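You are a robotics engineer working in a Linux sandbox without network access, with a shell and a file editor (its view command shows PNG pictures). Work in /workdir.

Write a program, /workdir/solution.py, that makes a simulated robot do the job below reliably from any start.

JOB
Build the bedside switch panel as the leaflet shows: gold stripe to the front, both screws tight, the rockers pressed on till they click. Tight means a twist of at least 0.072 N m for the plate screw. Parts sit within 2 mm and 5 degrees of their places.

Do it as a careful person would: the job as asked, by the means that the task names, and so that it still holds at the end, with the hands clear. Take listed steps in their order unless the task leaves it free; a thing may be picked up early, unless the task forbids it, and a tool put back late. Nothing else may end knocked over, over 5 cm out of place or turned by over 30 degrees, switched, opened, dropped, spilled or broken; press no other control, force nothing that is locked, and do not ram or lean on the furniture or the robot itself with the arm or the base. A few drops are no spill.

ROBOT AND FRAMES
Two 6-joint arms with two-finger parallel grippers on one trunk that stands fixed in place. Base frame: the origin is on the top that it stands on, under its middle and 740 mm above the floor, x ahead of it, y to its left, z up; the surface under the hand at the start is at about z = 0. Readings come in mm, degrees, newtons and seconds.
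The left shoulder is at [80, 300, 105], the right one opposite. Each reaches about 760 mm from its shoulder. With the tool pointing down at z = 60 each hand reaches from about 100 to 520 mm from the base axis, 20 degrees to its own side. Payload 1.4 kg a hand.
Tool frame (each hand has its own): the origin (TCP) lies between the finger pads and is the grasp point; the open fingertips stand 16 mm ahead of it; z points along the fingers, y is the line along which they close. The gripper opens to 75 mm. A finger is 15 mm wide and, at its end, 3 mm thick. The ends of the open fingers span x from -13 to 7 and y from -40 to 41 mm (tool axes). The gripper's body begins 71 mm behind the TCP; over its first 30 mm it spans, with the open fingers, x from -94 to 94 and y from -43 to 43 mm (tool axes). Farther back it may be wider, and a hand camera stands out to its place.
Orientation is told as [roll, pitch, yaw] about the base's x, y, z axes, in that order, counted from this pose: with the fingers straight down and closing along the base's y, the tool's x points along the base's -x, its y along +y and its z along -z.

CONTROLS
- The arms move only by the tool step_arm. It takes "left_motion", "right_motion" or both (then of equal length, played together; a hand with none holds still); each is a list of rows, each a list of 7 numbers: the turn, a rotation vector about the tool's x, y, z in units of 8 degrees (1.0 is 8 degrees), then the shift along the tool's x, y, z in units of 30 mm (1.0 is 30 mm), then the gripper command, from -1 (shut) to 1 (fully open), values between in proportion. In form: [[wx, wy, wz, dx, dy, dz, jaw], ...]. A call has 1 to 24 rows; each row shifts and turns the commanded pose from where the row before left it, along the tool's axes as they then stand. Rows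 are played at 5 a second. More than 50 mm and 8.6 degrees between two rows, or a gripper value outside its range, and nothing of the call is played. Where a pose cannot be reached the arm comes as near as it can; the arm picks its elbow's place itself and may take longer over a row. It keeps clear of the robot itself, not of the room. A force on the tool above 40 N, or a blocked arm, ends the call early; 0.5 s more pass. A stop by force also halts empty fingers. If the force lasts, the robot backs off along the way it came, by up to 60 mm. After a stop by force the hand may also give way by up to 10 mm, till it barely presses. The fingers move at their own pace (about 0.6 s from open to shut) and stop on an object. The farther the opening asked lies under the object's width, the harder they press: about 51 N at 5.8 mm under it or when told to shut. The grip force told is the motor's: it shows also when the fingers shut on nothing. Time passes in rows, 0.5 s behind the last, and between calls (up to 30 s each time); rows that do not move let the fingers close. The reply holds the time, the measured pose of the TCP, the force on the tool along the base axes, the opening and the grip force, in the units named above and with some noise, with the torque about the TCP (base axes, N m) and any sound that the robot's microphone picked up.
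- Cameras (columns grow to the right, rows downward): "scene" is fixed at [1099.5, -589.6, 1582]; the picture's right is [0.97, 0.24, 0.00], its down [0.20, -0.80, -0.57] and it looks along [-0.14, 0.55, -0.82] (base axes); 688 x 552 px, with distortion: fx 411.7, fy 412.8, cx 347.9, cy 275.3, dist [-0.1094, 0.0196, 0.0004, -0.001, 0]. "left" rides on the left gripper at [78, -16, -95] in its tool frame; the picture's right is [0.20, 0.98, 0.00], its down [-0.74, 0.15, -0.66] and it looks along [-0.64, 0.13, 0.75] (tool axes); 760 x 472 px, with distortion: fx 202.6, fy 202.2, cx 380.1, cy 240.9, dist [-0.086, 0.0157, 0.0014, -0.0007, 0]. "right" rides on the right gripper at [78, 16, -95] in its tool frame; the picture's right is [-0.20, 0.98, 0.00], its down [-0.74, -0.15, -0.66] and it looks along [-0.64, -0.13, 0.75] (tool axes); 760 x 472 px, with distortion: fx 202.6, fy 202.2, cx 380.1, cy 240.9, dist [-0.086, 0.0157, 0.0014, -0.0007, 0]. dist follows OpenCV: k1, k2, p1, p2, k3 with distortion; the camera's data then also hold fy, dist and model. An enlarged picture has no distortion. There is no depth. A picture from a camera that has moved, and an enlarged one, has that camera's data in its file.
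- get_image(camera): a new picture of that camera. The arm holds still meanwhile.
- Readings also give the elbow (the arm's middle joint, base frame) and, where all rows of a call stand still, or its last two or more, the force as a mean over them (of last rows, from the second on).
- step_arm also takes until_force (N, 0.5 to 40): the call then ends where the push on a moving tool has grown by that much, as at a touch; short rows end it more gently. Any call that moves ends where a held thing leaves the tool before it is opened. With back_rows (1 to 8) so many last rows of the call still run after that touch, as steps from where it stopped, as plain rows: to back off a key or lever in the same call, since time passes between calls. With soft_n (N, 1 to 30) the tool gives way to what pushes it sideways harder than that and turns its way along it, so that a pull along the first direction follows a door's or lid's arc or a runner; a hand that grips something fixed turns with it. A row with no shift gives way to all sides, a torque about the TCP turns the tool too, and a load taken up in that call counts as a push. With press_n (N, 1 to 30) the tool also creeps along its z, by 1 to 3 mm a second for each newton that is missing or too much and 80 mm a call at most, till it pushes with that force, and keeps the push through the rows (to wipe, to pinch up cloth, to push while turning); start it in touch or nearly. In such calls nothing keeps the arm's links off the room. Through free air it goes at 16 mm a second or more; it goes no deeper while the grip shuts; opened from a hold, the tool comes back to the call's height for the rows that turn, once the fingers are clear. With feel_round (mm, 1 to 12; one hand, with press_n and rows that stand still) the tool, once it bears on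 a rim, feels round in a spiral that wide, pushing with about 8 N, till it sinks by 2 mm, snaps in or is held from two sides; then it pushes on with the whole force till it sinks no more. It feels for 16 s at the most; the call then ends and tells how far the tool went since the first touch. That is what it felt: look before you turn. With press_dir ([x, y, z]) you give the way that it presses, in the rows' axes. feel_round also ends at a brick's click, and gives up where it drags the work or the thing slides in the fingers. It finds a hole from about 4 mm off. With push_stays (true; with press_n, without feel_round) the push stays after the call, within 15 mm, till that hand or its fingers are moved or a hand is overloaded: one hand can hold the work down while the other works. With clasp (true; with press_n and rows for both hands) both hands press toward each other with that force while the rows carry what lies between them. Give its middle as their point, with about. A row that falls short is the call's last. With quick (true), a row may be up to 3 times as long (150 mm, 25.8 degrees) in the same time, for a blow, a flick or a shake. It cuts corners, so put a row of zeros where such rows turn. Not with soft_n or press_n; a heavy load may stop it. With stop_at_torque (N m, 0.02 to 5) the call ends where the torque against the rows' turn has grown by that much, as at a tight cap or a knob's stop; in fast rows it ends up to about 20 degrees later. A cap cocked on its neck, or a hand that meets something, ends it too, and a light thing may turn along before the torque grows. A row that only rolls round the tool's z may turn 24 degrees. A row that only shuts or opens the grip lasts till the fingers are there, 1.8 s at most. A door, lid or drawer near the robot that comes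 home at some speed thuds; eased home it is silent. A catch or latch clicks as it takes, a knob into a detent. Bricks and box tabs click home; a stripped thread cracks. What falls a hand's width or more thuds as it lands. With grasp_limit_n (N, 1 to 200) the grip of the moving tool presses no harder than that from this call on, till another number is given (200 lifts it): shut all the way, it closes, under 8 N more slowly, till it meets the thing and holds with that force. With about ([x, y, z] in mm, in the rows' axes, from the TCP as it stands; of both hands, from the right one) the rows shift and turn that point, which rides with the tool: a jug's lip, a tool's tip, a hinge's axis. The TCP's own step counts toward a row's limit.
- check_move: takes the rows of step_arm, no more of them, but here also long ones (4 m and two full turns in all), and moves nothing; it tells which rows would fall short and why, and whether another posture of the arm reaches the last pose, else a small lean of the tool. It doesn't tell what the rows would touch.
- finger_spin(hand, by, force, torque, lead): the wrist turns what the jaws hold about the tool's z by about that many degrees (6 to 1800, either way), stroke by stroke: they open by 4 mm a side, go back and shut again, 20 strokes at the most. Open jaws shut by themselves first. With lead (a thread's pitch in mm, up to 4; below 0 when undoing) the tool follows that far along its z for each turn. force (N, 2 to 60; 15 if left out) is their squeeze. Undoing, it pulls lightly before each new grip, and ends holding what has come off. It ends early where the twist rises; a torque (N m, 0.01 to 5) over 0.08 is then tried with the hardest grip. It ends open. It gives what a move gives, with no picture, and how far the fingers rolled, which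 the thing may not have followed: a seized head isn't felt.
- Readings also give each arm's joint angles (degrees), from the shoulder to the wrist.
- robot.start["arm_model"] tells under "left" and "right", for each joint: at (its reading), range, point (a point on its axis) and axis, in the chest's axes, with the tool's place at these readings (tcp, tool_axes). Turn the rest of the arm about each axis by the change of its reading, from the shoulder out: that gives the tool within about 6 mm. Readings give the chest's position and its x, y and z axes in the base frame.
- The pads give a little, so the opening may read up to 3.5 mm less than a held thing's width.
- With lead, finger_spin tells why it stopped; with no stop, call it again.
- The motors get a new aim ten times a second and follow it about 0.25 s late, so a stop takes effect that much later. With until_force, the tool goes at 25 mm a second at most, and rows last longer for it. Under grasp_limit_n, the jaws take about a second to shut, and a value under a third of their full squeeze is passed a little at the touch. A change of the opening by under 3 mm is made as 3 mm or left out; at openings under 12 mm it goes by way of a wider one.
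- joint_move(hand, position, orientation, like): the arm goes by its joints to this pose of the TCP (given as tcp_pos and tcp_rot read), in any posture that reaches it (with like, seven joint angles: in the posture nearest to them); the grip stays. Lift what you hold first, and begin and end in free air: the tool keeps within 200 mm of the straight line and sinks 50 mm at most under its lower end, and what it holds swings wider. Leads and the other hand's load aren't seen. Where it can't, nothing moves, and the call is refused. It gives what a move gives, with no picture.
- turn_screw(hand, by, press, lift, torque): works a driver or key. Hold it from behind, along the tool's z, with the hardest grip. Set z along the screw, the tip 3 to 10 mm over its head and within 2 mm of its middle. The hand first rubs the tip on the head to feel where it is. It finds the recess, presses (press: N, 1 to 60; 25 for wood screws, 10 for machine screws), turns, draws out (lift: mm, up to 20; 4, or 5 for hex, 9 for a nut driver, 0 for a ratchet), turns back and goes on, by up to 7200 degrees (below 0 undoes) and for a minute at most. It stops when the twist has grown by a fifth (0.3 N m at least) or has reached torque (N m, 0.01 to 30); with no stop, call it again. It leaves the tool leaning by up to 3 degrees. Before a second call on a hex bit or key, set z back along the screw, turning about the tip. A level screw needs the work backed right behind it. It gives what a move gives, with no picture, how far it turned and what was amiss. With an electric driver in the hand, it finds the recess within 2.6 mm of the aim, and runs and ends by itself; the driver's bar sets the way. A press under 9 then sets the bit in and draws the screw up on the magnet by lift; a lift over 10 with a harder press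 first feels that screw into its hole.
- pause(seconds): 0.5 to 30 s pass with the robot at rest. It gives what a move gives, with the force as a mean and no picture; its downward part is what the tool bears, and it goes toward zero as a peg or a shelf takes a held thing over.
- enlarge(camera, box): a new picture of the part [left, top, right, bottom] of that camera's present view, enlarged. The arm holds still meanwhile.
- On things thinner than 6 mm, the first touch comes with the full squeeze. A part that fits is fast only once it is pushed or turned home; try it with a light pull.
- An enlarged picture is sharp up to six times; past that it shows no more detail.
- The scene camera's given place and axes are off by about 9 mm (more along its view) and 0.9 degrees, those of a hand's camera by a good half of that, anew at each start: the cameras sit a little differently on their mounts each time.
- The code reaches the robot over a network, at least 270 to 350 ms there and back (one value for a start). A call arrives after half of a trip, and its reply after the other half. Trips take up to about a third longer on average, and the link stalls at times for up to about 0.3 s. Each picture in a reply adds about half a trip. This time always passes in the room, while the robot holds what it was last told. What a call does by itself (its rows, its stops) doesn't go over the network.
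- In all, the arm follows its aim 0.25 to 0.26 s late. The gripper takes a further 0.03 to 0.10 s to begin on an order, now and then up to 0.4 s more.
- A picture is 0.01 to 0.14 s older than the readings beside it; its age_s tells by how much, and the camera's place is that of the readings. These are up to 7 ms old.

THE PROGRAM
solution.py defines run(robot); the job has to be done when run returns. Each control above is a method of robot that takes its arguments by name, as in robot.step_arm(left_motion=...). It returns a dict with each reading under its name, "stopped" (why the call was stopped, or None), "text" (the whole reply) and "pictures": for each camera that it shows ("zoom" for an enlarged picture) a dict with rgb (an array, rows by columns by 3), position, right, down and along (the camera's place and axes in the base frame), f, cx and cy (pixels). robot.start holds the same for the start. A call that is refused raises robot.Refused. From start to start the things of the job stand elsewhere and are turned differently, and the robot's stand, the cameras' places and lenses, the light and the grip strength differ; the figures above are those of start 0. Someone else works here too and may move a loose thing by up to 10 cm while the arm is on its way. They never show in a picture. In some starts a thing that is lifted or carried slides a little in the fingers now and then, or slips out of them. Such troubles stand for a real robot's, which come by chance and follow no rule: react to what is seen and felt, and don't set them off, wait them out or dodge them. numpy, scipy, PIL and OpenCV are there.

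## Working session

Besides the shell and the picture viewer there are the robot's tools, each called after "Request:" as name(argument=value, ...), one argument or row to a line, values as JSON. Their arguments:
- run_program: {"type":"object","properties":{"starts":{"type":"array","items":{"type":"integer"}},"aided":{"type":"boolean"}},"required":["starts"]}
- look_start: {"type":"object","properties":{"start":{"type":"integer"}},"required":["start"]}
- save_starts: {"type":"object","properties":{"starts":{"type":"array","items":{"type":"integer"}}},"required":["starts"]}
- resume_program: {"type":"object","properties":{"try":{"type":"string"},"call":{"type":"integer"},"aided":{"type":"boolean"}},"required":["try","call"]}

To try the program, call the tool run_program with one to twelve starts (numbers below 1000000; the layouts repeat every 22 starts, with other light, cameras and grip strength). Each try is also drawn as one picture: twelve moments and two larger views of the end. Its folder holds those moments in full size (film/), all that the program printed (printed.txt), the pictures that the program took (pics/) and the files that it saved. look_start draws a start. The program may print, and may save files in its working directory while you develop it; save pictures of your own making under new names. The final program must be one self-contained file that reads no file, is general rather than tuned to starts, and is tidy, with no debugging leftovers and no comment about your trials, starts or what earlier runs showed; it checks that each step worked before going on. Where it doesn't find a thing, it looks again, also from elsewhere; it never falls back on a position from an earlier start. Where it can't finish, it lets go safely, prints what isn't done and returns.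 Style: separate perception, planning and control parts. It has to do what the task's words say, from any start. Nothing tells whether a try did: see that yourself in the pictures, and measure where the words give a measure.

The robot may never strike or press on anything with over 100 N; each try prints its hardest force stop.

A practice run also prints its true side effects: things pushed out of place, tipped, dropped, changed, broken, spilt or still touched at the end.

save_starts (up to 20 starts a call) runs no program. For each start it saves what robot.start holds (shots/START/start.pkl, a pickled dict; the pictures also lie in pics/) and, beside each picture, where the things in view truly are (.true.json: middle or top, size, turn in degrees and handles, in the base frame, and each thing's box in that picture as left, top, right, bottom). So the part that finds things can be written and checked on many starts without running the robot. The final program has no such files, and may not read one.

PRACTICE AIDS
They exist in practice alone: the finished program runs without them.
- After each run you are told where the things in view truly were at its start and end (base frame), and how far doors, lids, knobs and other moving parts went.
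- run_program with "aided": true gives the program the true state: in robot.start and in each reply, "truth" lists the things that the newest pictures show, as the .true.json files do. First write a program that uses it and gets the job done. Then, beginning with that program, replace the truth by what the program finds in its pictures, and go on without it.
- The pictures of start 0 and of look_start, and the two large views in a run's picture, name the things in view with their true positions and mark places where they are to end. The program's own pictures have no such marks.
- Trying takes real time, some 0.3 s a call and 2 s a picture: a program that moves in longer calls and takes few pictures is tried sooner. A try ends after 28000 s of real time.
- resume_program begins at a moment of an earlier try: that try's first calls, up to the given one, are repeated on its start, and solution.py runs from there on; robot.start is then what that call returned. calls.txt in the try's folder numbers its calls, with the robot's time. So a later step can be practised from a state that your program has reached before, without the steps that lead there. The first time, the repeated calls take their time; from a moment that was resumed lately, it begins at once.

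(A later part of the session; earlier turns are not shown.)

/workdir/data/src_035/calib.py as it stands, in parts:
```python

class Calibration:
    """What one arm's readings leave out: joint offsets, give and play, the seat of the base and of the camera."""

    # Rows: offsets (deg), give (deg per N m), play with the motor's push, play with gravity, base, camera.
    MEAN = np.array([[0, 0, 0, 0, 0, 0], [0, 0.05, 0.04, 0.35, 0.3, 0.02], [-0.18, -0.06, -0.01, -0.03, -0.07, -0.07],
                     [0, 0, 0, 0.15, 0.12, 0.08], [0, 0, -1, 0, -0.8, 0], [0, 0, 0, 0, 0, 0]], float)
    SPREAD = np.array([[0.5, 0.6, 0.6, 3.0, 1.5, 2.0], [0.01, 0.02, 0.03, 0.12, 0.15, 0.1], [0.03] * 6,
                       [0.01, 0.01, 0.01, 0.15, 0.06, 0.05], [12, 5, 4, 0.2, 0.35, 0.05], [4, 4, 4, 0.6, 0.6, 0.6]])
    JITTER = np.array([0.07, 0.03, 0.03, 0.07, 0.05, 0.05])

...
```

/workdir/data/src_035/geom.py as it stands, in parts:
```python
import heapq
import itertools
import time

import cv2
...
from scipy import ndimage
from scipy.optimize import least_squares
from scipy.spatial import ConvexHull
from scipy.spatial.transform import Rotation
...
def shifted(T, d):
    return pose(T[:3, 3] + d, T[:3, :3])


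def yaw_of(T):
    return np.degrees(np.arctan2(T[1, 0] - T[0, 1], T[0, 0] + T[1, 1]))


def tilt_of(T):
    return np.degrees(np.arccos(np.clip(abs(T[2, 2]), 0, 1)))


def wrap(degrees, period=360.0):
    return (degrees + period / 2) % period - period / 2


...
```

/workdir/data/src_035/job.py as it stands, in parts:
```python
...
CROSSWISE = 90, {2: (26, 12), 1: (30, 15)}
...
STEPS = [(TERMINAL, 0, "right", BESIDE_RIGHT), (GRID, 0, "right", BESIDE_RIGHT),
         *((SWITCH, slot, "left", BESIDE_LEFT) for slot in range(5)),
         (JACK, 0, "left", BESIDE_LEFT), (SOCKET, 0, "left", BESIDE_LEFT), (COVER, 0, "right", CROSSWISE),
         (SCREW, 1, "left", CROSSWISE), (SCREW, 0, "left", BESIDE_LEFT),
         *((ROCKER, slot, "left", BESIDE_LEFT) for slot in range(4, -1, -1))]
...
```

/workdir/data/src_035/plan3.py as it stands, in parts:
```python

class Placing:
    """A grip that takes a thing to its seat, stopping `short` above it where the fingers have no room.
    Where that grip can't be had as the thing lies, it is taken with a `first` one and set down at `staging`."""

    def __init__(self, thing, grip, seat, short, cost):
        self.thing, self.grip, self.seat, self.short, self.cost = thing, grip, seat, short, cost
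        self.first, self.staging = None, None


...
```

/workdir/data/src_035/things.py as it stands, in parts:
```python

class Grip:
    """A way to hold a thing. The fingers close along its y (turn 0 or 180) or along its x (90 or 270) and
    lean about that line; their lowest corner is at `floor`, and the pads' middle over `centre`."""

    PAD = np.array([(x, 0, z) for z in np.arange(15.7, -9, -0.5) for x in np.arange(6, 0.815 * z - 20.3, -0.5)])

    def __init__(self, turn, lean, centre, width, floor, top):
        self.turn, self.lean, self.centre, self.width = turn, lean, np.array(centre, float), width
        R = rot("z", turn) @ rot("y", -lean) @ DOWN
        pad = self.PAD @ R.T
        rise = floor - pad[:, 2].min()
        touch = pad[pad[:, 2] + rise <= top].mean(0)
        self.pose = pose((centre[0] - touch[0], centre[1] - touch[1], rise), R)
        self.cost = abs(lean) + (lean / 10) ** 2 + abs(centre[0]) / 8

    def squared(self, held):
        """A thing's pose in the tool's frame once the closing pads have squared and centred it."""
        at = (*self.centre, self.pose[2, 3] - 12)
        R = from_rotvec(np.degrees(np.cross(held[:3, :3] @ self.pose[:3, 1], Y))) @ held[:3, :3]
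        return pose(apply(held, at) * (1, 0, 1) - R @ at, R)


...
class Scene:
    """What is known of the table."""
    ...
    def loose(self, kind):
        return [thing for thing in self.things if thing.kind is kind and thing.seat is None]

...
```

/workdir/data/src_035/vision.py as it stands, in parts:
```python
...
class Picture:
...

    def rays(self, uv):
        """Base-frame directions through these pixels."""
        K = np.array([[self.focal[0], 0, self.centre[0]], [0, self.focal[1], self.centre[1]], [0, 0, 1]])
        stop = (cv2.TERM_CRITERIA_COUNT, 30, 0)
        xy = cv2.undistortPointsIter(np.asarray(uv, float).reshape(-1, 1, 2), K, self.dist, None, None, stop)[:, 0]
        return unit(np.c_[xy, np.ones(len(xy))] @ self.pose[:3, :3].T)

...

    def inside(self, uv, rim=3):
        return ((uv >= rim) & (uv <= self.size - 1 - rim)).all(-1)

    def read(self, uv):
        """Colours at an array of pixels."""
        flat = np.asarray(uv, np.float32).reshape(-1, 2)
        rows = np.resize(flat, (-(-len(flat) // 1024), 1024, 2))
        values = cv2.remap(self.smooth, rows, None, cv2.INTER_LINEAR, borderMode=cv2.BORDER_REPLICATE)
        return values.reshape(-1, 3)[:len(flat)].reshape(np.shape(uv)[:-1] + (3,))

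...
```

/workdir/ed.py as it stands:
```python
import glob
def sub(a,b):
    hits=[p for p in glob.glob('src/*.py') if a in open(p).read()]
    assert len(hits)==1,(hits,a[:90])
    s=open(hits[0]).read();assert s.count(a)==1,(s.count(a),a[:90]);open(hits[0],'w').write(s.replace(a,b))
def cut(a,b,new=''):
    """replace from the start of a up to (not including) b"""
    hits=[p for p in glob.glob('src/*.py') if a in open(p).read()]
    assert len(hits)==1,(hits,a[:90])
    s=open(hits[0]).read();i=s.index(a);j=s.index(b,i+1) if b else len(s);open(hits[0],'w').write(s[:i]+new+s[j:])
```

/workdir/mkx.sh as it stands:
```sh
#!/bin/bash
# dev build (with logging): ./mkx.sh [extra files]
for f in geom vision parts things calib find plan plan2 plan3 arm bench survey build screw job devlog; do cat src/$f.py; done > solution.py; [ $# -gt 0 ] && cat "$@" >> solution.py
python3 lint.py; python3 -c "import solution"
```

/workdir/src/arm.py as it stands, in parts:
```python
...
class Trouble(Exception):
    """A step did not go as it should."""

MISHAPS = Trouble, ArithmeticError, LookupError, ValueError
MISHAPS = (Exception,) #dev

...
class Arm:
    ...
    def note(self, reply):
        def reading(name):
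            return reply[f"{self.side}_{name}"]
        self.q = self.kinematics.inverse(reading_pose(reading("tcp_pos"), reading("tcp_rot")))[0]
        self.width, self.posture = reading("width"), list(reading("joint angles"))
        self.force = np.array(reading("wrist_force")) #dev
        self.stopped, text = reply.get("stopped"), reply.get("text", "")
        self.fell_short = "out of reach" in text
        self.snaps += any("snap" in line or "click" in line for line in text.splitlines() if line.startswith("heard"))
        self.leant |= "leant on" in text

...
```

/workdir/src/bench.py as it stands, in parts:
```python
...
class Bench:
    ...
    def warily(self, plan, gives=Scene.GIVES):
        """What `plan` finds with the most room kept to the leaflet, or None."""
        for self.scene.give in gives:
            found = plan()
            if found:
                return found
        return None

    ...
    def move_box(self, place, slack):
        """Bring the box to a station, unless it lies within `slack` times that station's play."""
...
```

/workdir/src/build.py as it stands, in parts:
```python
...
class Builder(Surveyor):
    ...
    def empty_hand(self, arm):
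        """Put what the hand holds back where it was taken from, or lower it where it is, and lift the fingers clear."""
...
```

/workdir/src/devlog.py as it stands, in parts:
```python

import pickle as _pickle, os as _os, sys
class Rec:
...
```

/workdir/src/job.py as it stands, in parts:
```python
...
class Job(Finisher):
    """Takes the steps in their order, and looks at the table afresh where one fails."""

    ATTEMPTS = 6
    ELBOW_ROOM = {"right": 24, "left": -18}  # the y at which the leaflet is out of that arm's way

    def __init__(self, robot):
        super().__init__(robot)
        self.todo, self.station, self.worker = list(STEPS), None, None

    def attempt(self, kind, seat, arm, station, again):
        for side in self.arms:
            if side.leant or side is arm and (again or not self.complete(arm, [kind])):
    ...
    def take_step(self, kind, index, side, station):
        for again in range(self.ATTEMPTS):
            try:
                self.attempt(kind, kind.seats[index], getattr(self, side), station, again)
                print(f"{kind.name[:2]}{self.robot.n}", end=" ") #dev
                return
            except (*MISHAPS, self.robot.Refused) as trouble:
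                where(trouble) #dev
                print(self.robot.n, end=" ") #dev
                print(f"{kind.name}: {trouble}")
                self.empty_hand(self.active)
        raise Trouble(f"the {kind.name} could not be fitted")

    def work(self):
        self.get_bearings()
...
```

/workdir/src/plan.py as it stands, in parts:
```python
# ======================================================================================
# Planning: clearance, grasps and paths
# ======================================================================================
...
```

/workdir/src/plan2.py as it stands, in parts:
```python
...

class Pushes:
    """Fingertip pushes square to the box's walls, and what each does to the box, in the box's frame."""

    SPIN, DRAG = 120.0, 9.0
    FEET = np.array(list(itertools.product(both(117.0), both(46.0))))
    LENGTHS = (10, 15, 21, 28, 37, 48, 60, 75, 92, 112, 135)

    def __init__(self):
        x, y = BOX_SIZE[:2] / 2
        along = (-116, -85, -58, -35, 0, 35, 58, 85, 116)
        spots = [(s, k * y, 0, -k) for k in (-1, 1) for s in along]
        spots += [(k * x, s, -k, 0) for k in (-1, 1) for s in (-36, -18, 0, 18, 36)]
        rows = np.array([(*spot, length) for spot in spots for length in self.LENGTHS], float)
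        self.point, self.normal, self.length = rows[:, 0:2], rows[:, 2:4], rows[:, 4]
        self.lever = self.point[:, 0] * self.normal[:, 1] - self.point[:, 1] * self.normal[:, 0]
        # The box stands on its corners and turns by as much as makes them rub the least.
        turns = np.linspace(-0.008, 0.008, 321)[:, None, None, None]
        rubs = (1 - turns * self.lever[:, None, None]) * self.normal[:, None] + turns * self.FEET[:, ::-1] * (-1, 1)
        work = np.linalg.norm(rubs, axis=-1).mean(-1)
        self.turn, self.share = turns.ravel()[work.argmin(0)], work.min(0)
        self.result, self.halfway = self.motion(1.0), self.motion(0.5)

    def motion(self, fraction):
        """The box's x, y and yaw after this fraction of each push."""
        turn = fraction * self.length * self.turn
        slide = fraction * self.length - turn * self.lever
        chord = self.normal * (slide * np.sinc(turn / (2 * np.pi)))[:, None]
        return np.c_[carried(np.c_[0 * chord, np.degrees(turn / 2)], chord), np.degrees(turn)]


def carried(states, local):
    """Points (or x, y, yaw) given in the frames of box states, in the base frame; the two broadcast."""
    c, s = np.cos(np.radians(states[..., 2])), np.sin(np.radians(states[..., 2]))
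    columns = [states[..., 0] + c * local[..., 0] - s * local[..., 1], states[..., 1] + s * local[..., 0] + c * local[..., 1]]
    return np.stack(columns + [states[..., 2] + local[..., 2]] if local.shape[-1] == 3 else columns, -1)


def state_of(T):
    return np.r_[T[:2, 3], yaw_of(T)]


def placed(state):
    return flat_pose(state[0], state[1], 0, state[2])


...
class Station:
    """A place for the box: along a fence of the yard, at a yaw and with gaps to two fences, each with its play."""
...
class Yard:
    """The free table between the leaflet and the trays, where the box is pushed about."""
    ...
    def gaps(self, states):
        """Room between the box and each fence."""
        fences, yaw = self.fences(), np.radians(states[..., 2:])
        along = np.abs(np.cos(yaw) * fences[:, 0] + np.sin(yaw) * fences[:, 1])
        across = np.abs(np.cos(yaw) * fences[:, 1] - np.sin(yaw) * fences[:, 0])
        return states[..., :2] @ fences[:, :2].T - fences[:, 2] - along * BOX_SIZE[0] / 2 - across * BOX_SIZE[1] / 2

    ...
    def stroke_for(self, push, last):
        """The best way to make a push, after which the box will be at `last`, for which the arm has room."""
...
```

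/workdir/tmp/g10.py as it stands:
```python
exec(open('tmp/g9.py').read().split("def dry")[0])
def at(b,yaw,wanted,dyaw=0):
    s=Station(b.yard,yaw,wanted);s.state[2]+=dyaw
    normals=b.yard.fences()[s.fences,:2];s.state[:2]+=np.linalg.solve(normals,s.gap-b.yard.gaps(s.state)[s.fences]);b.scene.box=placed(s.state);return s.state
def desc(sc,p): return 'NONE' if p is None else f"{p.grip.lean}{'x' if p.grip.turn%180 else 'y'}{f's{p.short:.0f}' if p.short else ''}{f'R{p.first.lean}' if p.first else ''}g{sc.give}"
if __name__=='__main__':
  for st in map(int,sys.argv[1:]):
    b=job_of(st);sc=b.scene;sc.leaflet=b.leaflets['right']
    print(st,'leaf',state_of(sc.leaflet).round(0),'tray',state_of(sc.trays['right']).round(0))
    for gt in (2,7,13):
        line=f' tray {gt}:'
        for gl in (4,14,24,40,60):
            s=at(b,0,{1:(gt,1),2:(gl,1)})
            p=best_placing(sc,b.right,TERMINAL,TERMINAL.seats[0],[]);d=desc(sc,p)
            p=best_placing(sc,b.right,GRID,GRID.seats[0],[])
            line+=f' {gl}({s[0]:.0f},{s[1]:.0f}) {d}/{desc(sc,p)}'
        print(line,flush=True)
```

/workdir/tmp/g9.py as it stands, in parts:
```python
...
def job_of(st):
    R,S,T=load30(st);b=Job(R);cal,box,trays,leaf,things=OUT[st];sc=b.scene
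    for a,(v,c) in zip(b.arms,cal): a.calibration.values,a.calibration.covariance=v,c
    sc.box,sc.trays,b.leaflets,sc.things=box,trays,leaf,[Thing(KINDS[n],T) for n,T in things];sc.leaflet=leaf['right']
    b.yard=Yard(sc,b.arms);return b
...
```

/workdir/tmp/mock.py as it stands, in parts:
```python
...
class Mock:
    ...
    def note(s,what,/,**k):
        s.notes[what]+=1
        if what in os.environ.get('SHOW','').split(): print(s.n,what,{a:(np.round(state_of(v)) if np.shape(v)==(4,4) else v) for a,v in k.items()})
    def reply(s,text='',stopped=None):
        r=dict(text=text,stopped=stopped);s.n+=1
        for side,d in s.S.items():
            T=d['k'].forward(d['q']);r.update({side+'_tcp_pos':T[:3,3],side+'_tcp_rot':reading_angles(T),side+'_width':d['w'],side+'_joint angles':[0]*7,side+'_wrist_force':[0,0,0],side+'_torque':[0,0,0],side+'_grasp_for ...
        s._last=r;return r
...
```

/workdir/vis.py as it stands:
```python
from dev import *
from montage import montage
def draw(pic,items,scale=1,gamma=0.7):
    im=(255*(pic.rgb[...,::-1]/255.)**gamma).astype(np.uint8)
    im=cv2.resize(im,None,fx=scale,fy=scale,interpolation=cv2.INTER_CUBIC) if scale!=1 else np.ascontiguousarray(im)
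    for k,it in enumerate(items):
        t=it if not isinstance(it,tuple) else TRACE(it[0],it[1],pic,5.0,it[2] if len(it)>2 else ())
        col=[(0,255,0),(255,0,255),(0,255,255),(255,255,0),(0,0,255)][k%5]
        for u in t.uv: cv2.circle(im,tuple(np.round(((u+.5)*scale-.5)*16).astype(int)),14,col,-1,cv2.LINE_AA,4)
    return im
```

```bash
cd /workdir && cat > tmp/e42.py <<'E'
from ed import *
sub("import heapq\nimport itertools\nimport time\n",'''"""Builds the bedside switch panel with two arms and the cameras on their hands.

The arms calibrate themselves on what they see. The right one fits the terminal block, the grid and the cover, the left one
the modules, the screws and the rockers; between these steps the box is brought to where the working arm reaches it upright.
"""

import itertools
''')
sub("from scipy.optimize import least_squares\n","")
cut("def tilt_of(T):","def wrap(")
cut("    def rays(self, uv):","    def inside(")
sub("import pickle as _pickle, os as _os, sys","import pickle as _pickle, os as _os, sys, time")
def head(t): return "# "+"="*86+"\n# "+t+"\n# "+"="*86+"\n\n\n"
sub("class Grip:\n",head("The kinds of parts, the ways to hold them, and what is known of the table")+"class Grip:\n")
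sub("class Calibration:\n",head("Perception: calibrating an arm, and fitting things near where they are expected")+"class Calibration:\n")
sub("class Pushes:\n",head("Planning: moving the box")+"class Pushes:\n")
sub("class Placing:\n",head("Planning: grips for fitting the parts and turning the screws")+"class Placing:\n")
sub("# Planning: clearance, grasps and paths","# Planning: clearance, paths and viewpoints")
sub("MISHAPS = Trouble, ArithmeticError, LookupError, ValueError\n","MISHAPS = Trouble, ArithmeticError, LookupError, RuntimeError, ValueError, cv2.error\n")
sub("""        self.stopped, text = reply.get("stopped"), reply.get("text", "")""","""        self.time, self.stopped, text = reply["time_s"], reply.get("stopped"), reply.get("text", "")""")
sub("    ATTEMPTS = 6\n","    ATTEMPTS, PATIENCE = 6, 6000  # for each step; seconds after which a failed step is not tried again\n")
sub("""                self.empty_hand(self.active)
        raise Trouble(f"the {kind.name} could not be fitted")""","""                self.empty_hand(self.active)
            if self.active.time > self.PATIENCE:
                break
        raise Trouble(f"the {kind.name} could not be fitted")""")
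E
./py tmp/e42.py
cat > mk.sh <<'E'
#!/bin/bash
# tidy build: ./mk.sh [out]
out=${1:-solution.py}
for f in geom vision parts things calib find plan plan2 plan3 arm bench survey build screw job; do cat src/$f.py; done | grep -v '#dev$' > $out
python3 lint.py $out -v; python3 -m py_compile $out; wc $out; awk 'length>140' $out | wc -l; grep -n "dev\|note('" $out
E
./mk.sh tmp/tidy.py; ./mkx.sh; grep -n "time_s" tmp/mock.py; cat tmp/mock.py | head -80
```

```text
unused local missing renew
unused local joints slopes
unused local head spot_held_screw
unused local ys off_colour
unused local z off_colour
unused local points off_colour
unused local score scan
unused local raised free_ways
unused local i free_ways
unused local x __init__
unused local y __init__
unused local along __init__
unused local mark drive
unused local attempt travel
unused local back bear
unused local forth bear
unused local attempt pick
unused local attempt lower_screw
unused local attempt put_leaflet_back
used once: []
  2729  17453 139074 tmp/tidy.py
1
used once: ['__getattr__', '_os', 'checkpoint', 'persistent_id', 'persistent_load', 'restore']
"""kinematic mock with fake vision: exercises code paths. usage: mock.py start seed pfail"""
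exec(open('tmp/g10.py').read().split("if __name__")[0])
import inspect,traceback,collections
st,seed,pf=int(sys.argv[1]),int(sys.argv[2]),float(sys.argv[3]);rng=np.random.default_rng(seed)
def where(e):
    if not isinstance(e,Trouble): traceback.print_exception(e)
b=job_of(st);R=b.robot;b.homes=dict(b.leaflets)
class Refused(Exception): pass
class Mock:
    Refused=Refused
    def __init__(s):
        s.start=R.start;s.n=0;s.rows=0;s.S={a.side:dict(k=a.kinematics,q=b.REST.copy(),cmd=a.kinematics.forward(b.REST),w=75.,a=a) for a in b.arms};s.notes=collections.Counter()
    def note(s,what,/,**k):
        s.notes[what]+=1
        if what in os.environ.get('SHOW','').split(): print(s.n,what,{a:(np.round(state_of(v)) if np.shape(v)==(4,4) else v) for a,v in k.items()})
    def reply(s,text='',stopped=None):
        r=dict(text=text,stopped=stopped);s.n+=1
        for side,d in s.S.items():
            T=d['k'].forward(d['q']);r.update({side+'_tcp_pos':T[:3,3],side+'_tcp_rot':reading_angles(T),side+'_width':d['w'],side+'_joint angles':[0]*7,side+'_wrist_force':[0,0,0],side+'_torque':[0,0,0],side+'_grasp_force':0})
        s._last=r;return r
    def follow(s,d,extra=0):
        c=d['k'].inverse(d['cmd'])[0];band=Arm.FRICTION[0]+Arm.FRICTION[1]*np.abs(d['k'].gravity(c));band[5]+=extra
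        c=c-d['a'].strain
        d['q']=np.clip(d['q'],c-band,c+band)
    def joint_move(s,hand,position,orientation,like):
        d=s.S[hand];d['cmd']=reading_pose(position,orientation);return s.reply()
    def step_arm(s,left_motion=None,right_motion=None,**o):
        d=s.S['left' if left_motion else 'right'];F={f.function:f.frame.f_locals for f in inspect.stack(0)};text=''
        rows=left_motion or right_motion;assert 1<=len(rows)<=24 and np.isfinite(rows).all()
        for i,row in enumerate(rows):
            row=np.array(row);assert np.linalg.norm(row[:3])*8<=8.6 and np.linalg.norm(row[3:6])*30<=50 and abs(row[6])<=1;s.rows+=1
            d['cmd']=d['cmd']@pose(row[3:6]*30,from_rotvec(row[:3]*8));s.follow(d,.9*('stop_at_torque' in o and b.turns>6))
            w=(row[6]+1)*37.5
            if w<1 and 'fingers' in F:
                w=7.8 if 'grip_head' in F else F['pick']['grip'].width-1.5 if 'pick' in F else WALL if 'drag' in F else 2.7 if 'slide_leaflet' in F else 0
                if rng.random()<pf: w=0
                d['w']=w
            elif w>=1: d['w']=w
            elif rng.random()<pf/60: d['w']=0
            if rng.random()<pf/150:
                d['cmd']=d['k'].forward(d['q']);return s.reply('','was blocked')
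        if 'press' in F and F['press'].get('force',0)>20 and rng.random()>pf: text='heard: snap'
        return s.reply(text)
    def pic(s,side):
        d=s.S[side];p=dict(R.start['pictures'][side]);T=d['k'].forward(d['q'])@d['a'].calibration.mount
        p.update(position=T[:3,3],right=T[:3,0],down=T[:3,1],along=T[:3,2],rgb=p['rgb'][:8,:8]);s.n+=1;return p
    def get_image(s,camera): return dict(pictures={camera:s.pic(camera)})
    def enlarge(s,camera,box):
        assert box[2]>box[0]>=0 and box[3]>box[1]>=0 and box[2]<=760 and box[3]<=472,box
        return dict(pictures=dict(zoom=s.pic(camera)))
M=Mock();b.robot=M
for a in b.arms: a.robot=M;a.note(M.reply());a.command=a.q;a.survey.adjust=lambda *k:None
def fake(T):
    bad=rng.random()<pf
    return Fit(nudged(T,rng.normal(size=6)*(.2,.2,.1,0,0,.1)),np.eye(6),.1 if bad else .8,100)
def locate(shape,T,*a,**k):
    F=[f.function for f in inspect.stack(0)]
    if 'screw_height' in F: T=shifted(T,(max(5-.8*b.turns,0)-4)*Z)
    if 'spot_seated' in F and 'spot' not in F and rng.random()>pf: return Fit(T,np.eye(6),.2,100)
    return fake(T)
def refine(shape,T,*a,**k):
    if 'spot_held_screw' in [f.function for f in inspect.stack(0)]: return Fit(T,np.eye(6),.1,100)
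    return fake(T)
def scan(*a,**k): return [b.scene.box]
def facing(*a): return rng.choice([-.5,.5])
def search(kind,count,*a): return [Thing(kind,t.pose) for t in b.scene.loose(kind) if t.pose is not None][:count]
b.get_bearings=lambda:None;b.active=b.right
t0=time.time()
for part in (b.work,b.put_leaflet_back,b.stand_back):
    try: part()
    except Exception as e: where(e);print('Stopped',e)
print('\nleft',len(b.todo),'calls',M.n,'rows',M.rows,dict(M.notes),f'{time.time()-t0:.0f}s')
```

```bash
cd /workdir && sed -i "s/r=dict(text=text,stopped=stopped);s.n+=1/r=dict(text=text,stopped=stopped,time_s=s.n*2.4);s.n+=1/" tmp/mock.py && cat tmp/g10.py && cat tmp/g9.py && cat tmp/base.py
```

```text
exec(open('tmp/g9.py').read().split("def dry")[0])
def at(b,yaw,wanted,dyaw=0):
    s=Station(b.yard,yaw,wanted);s.state[2]+=dyaw
    normals=b.yard.fences()[s.fences,:2];s.state[:2]+=np.linalg.solve(normals,s.gap-b.yard.gaps(s.state)[s.fences]);b.scene.box=placed(s.state);return s.state
def desc(sc,p): return 'NONE' if p is None else f"{p.grip.lean}{'x' if p.grip.turn%180 else 'y'}{f's{p.short:.0f}' if p.short else ''}{f'R{p.first.lean}' if p.first else ''}g{sc.give}"
if __name__=='__main__':
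  for st in map(int,sys.argv[1:]):
    b=job_of(st);sc=b.scene;sc.leaflet=b.leaflets['right']
    print(st,'leaf',state_of(sc.leaflet).round(0),'tray',state_of(sc.trays['right']).round(0))
    for gt in (2,7,13):
        line=f' tray {gt}:'
        for gl in (4,14,24,40,60):
            s=at(b,0,{1:(gt,1),2:(gl,1)})
            p=best_placing(sc,b.right,TERMINAL,TERMINAL.seats[0],[]);d=desc(sc,p)
            p=best_placing(sc,b.right,GRID,GRID.seats[0],[])
            line+=f' {gl}({s[0]:.0f},{s[1]:.0f}) {d}/{desc(sc,p)}'
        print(line,flush=True)
exec(open('tmp/f0.py').read())
OUT=pickle.load(open('data/cal30.pkl','rb'));KINDS['screwdriver']=DRIVER
def job_of(st):
    R,S,T=load30(st);b=Job(R);cal,box,trays,leaf,things=OUT[st];sc=b.scene
    for a,(v,c) in zip(b.arms,cal): a.calibration.values,a.calibration.covariance=v,c
    sc.box,sc.trays,b.leaflets,sc.things=box,trays,leaf,[Thing(KINDS[n],T) for n,T in things];sc.leaflet=leaf['right']
    b.yard=Yard(sc,b.arms);return b
def dry(st,rng,steps=STEPS):
    b=job_of(st);sc=b.scene;line=f'{st}:';at=None;t0=time.time()
    for kind,i,side,place in steps:
        arm=getattr(b,side);sc.leaflet=b.leaflets[side];seat=kind.seats[i]
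        if place is not at:
            s=Station(b.yard,*place);at=place
            while True:
                state=s.state+rng.uniform(-1,1,3)*(14,14,3)
                if s.miss(state)<1 and b.yard.gaps(state).min()>0: break
            sc.box=placed(state);line+=f' [{",".join(f"{g:.0f}" for g in b.yard.gaps(state)[s.fences])}]'
        if kind is SCREW:
            p=best_spinning(sc,arm,seat);line+=f' sc:{p.grip.lean}/{p.sweep}g{sc.give}' if p else ' sc:NONE'
            t=Thing(SCREW,None);t.seat=seat;sc.things.append(t);sc.racked.pop(0);continue
        p=best_placing(sc,arm,kind,seat,[])
        if p is None: line+=f' {kind.name[:2]}:NONE';sc.loose(kind)[0].seat=seat;continue
        line+=f" {kind.name[:2] if i==(4 if kind is ROCKER else 0) else ''}{p.grip.lean}{'x' if p.grip.turn%180 else 'y'}{f's{p.short:.0f}' if p.short else ''}{f'R{p.first.lean}' if p.first else ''}{f'g{sc.give}' if sc.give>-5 else ''}"
        p.thing.seat=p.seat
    print(line,f'{time.time()-t0:.0f}s',flush=True)
if __name__=='__main__':
    for st in map(int,sys.argv[1:]): dry(st,np.random.default_rng(st))
import sys,pickle,json,os
for f in os.environ.get('SRC','geom vision parts things calib plan').split(): exec(compile(open(f'src/{f}.py').read(),f'src/{f}.py','exec'))
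from dev import *
import vis; vis.TRACE=Trace
from vis import draw,montage
exec(open('tmp/aid.py').read())
LF=pickle.load(open('data/leaf.pkl','rb'))
def truth(st):
    T={}
    for c in ('scene','left','right'):
        for t in json.load(open(f'shots/{st}/pics/000_{c}.true.json'))['things']: T[t['name'],tuple(t['centre'])]=t
    return list(T.values())
def scene_of(st): return aided_scene(truth(st),LF[int(st)%10])
```

```bash
cd /workdir && (timeout 560 ./py tmp/mock.py 11 0 0.05 2>&1 | tail -20 | cut -c1-400) & (cd /workdir; timeout 560 ./py tmp/g9.py 11 17 19 12 15 2>&1 | tail | cut -c1-400); wait
```

```text
te69 gr93 sw157 sw197 sw236 sw268 sw288 te311 so333 co402 sc556 sc736 sw765 sw793 sw819 sw851 sw883 
left 0 calls 904 rows 5946 {'box': 19, 'drag': 8, 'choice': 15, 'sight': 26, 'land': 62, 'held': 55, 'seat': 49, 'insert': 17, 'check': 30, 'facing': 3, 'slide': 4, 'find': 8, 'stock': 4, 'misgrip': 6, 'spin': 2, 'screwpick': 2, 'stroke': 30, 'push': 5, 'press': 5} 96s
11: [5,4] te20x gr0y [16,7] sw30xg3 -20xs6R20 35yR20 40yR30g-2 -25xs6R0g3 te-25xs6R0g3 so-25xs6R0g3 [29,26] co10ys6 sc:20/80g0 [16,35] sc:20/60g0 sw-25xR0g6 40yg6 40y 35y 25yg-2 37s
17: [7,13] te:NONE gr20yg10 [17,7] sw20x 0yR20 0yR15 5yR15 10y te15y so25y [24,32] co20ys6 sc:0/170g-5 [5,44] sc:0/170g-5 sw20y 10y 5y 5y 0y 24s
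19: [5,21] te:NONE gr30yg-2 [6,19] sw20x 0yR20 0yR20 5yR-10 -15xs6 te15y so20y [29,28] co20ys6g-2 sc:0/170g-5 [7,21] sc:0/170g-5 sw0x 5y 0y 0y 0y 24s
12: [2,24] te35x gr35y [3,30] sw20x 10yR20 20xs6 20y 0xs6R40 te15yg-2 so30y [26,29] co20ys6g3 sc:5/170g-5 [11,25] sc:5/170g-5 sw20x 10yg-2 15y 10y 5y 23s
15: [3,20] te20x gr20y [11,30] sw20x 20xs6 0xs6R-15 0xs6R40 0xs6R20 te-10xs6R0 so30yg3 [24,43] co20ys6g3 sc:5/130g-5 [19,45] sc:10/170g-5 sw-5xR0 35y 25y 20y 15y 26s
```

```bash
cd /workdir && cat > tmp/g14.py <<'E'
exec(open('tmp/g9.py').read().split("def dry")[0])
def sim(st,seed):
    rng=np.random.default_rng(seed);b=job_of(st);sc=b.scene;sc.leaflet=b.leaflets['left']
    if sc.leaflet[1,3]>-7: sc.leaflet=b.leaflets['left']=shifted(sc.leaflet,(0,-18-sc.leaflet[1,3],0));b.yard=Yard(sc,b.arms)
    for kind,i,_,_ in STEPS[:10]: sc.loose(kind)[0].seat=kind.seats[i]
    out=[]
    for rep in range(3):
        s=Station(b.yard,*CROSSWISE);sc.box=placed(s.state+rng.uniform(-1,1,3)*(8,8,3));log=[];P=b.yard.pushes
        def push(k):
            last=placed(carried(state_of(sc.box),P.result[k]))
            if not b.warily(lambda:b.yard.stroke_for(k,last),Scene.GIVES[:3]): log.append('x');return False
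            t=P.turn.copy();P.turn=t*rng.uniform(.75,1.25)+rng.normal()*.0007
            r=P.motion(max(1+rng.normal()*3/P.length[k],0))[k]+rng.normal(size=3)*(1,1,0)*(1+P.length[k]/30);P.turn=t
            sc.box=placed(carried(state_of(sc.box),r));log.append(f'{P.length[k]:.0f}');return True
        b.push=push
        try: b.move_box(NEAR_LEFT,1);ok='ok'
        except Trouble: ok='FAIL'
        print(st,ok,' '.join(log),b.yard.gaps(state_of(sc.box))[[0,2]].round(0),round(yaw_of(sc.box)),flush=True)
for st in map(int,sys.argv[1:]): sim(st,st)
E
(timeout 560 ./py tmp/g14.py 11 12 15 16 2>&1 | cut -c1-200) & (timeout 560 ./py tmp/g14.py 17 18 19 21 2>&1 | cut -c1-200); wait
```

```text
11 ok x x x x x 15 x 10 x x x x 92 75 28 21 92 75 10 [19. 41.] -4
11 ok 75 21 92 92 112 28 [10. 25.] -7
11 ok 92 28 75 112 48 37 15 [19. 48.] -6
12 ok 15 112 48 28 60 92 [14. 41.] 4
12 ok 15 37 135 75 112 [24. 26.] 1
12 ok 10 28 15 135 75 92 [ 9. 41.] 4
15 ok 135 48 48 75 112 48 135 10 [12. 19.] -6
15 ok 135 37 60 112 x x 10 x 10 [13.  8.] -9
15 ok 92 48 75 37 21 48 10 60 10 10 10 21 37 [17. 37.] -3
16 ok 60 135 37 112 60 [21. 29.] 1
16 ok x x 92 75 37 112 21 48 [16. 32.] -6
16 ok 60 92 75 112 75 48 21 48 37 37 [30. 44.] -6
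17 ok 112 28 60 92 28 60 60 60 [26. 48.] -6
17 ok 112 15 48 112 37 75 [14. 41.] 1
17 ok x 28 92 75 x 112 21 92 [ 8. 26.] -3
18 ok 112 15 75 10 75 135 [12. 37.] -4
18 ok 92 37 75 112 28 37 28 [20. 33.] -7
18 ok x 28 48 135 92 92 x x x 15 [21. 11.] -2
19 ok 15 37 135 48 37 112 92 75 [ 8. 23.] -6
19 ok 15 48 21 10 92 37 15 21 60 112 15 60 75 112 92 28 60 112 75 15 135 60 21 10 48 75 [20. 34.] 7
19 ok 15 x 21 21 92 60 60 135 [ 7. 31.] 1
21 ok x 92 75 75 112 75 92 48 28 [19. 32.] -7
21 ok 75 28 92 92 92 [ 5. 21.] -8
21 ok x x 92 112 37 112 21 10 [23. 37.] -4
```

```bash
cd /workdir && ./mkx.sh && rm -rf data/src_036 && cp -r src data/src_036
df -h /workdir | tail -1
```

```text
used once: ['__getattr__', '_os', 'checkpoint', 'persistent_id', 'persistent_load', 'restore']
/dev/vda        252G  7.1G   75G   9% /
```

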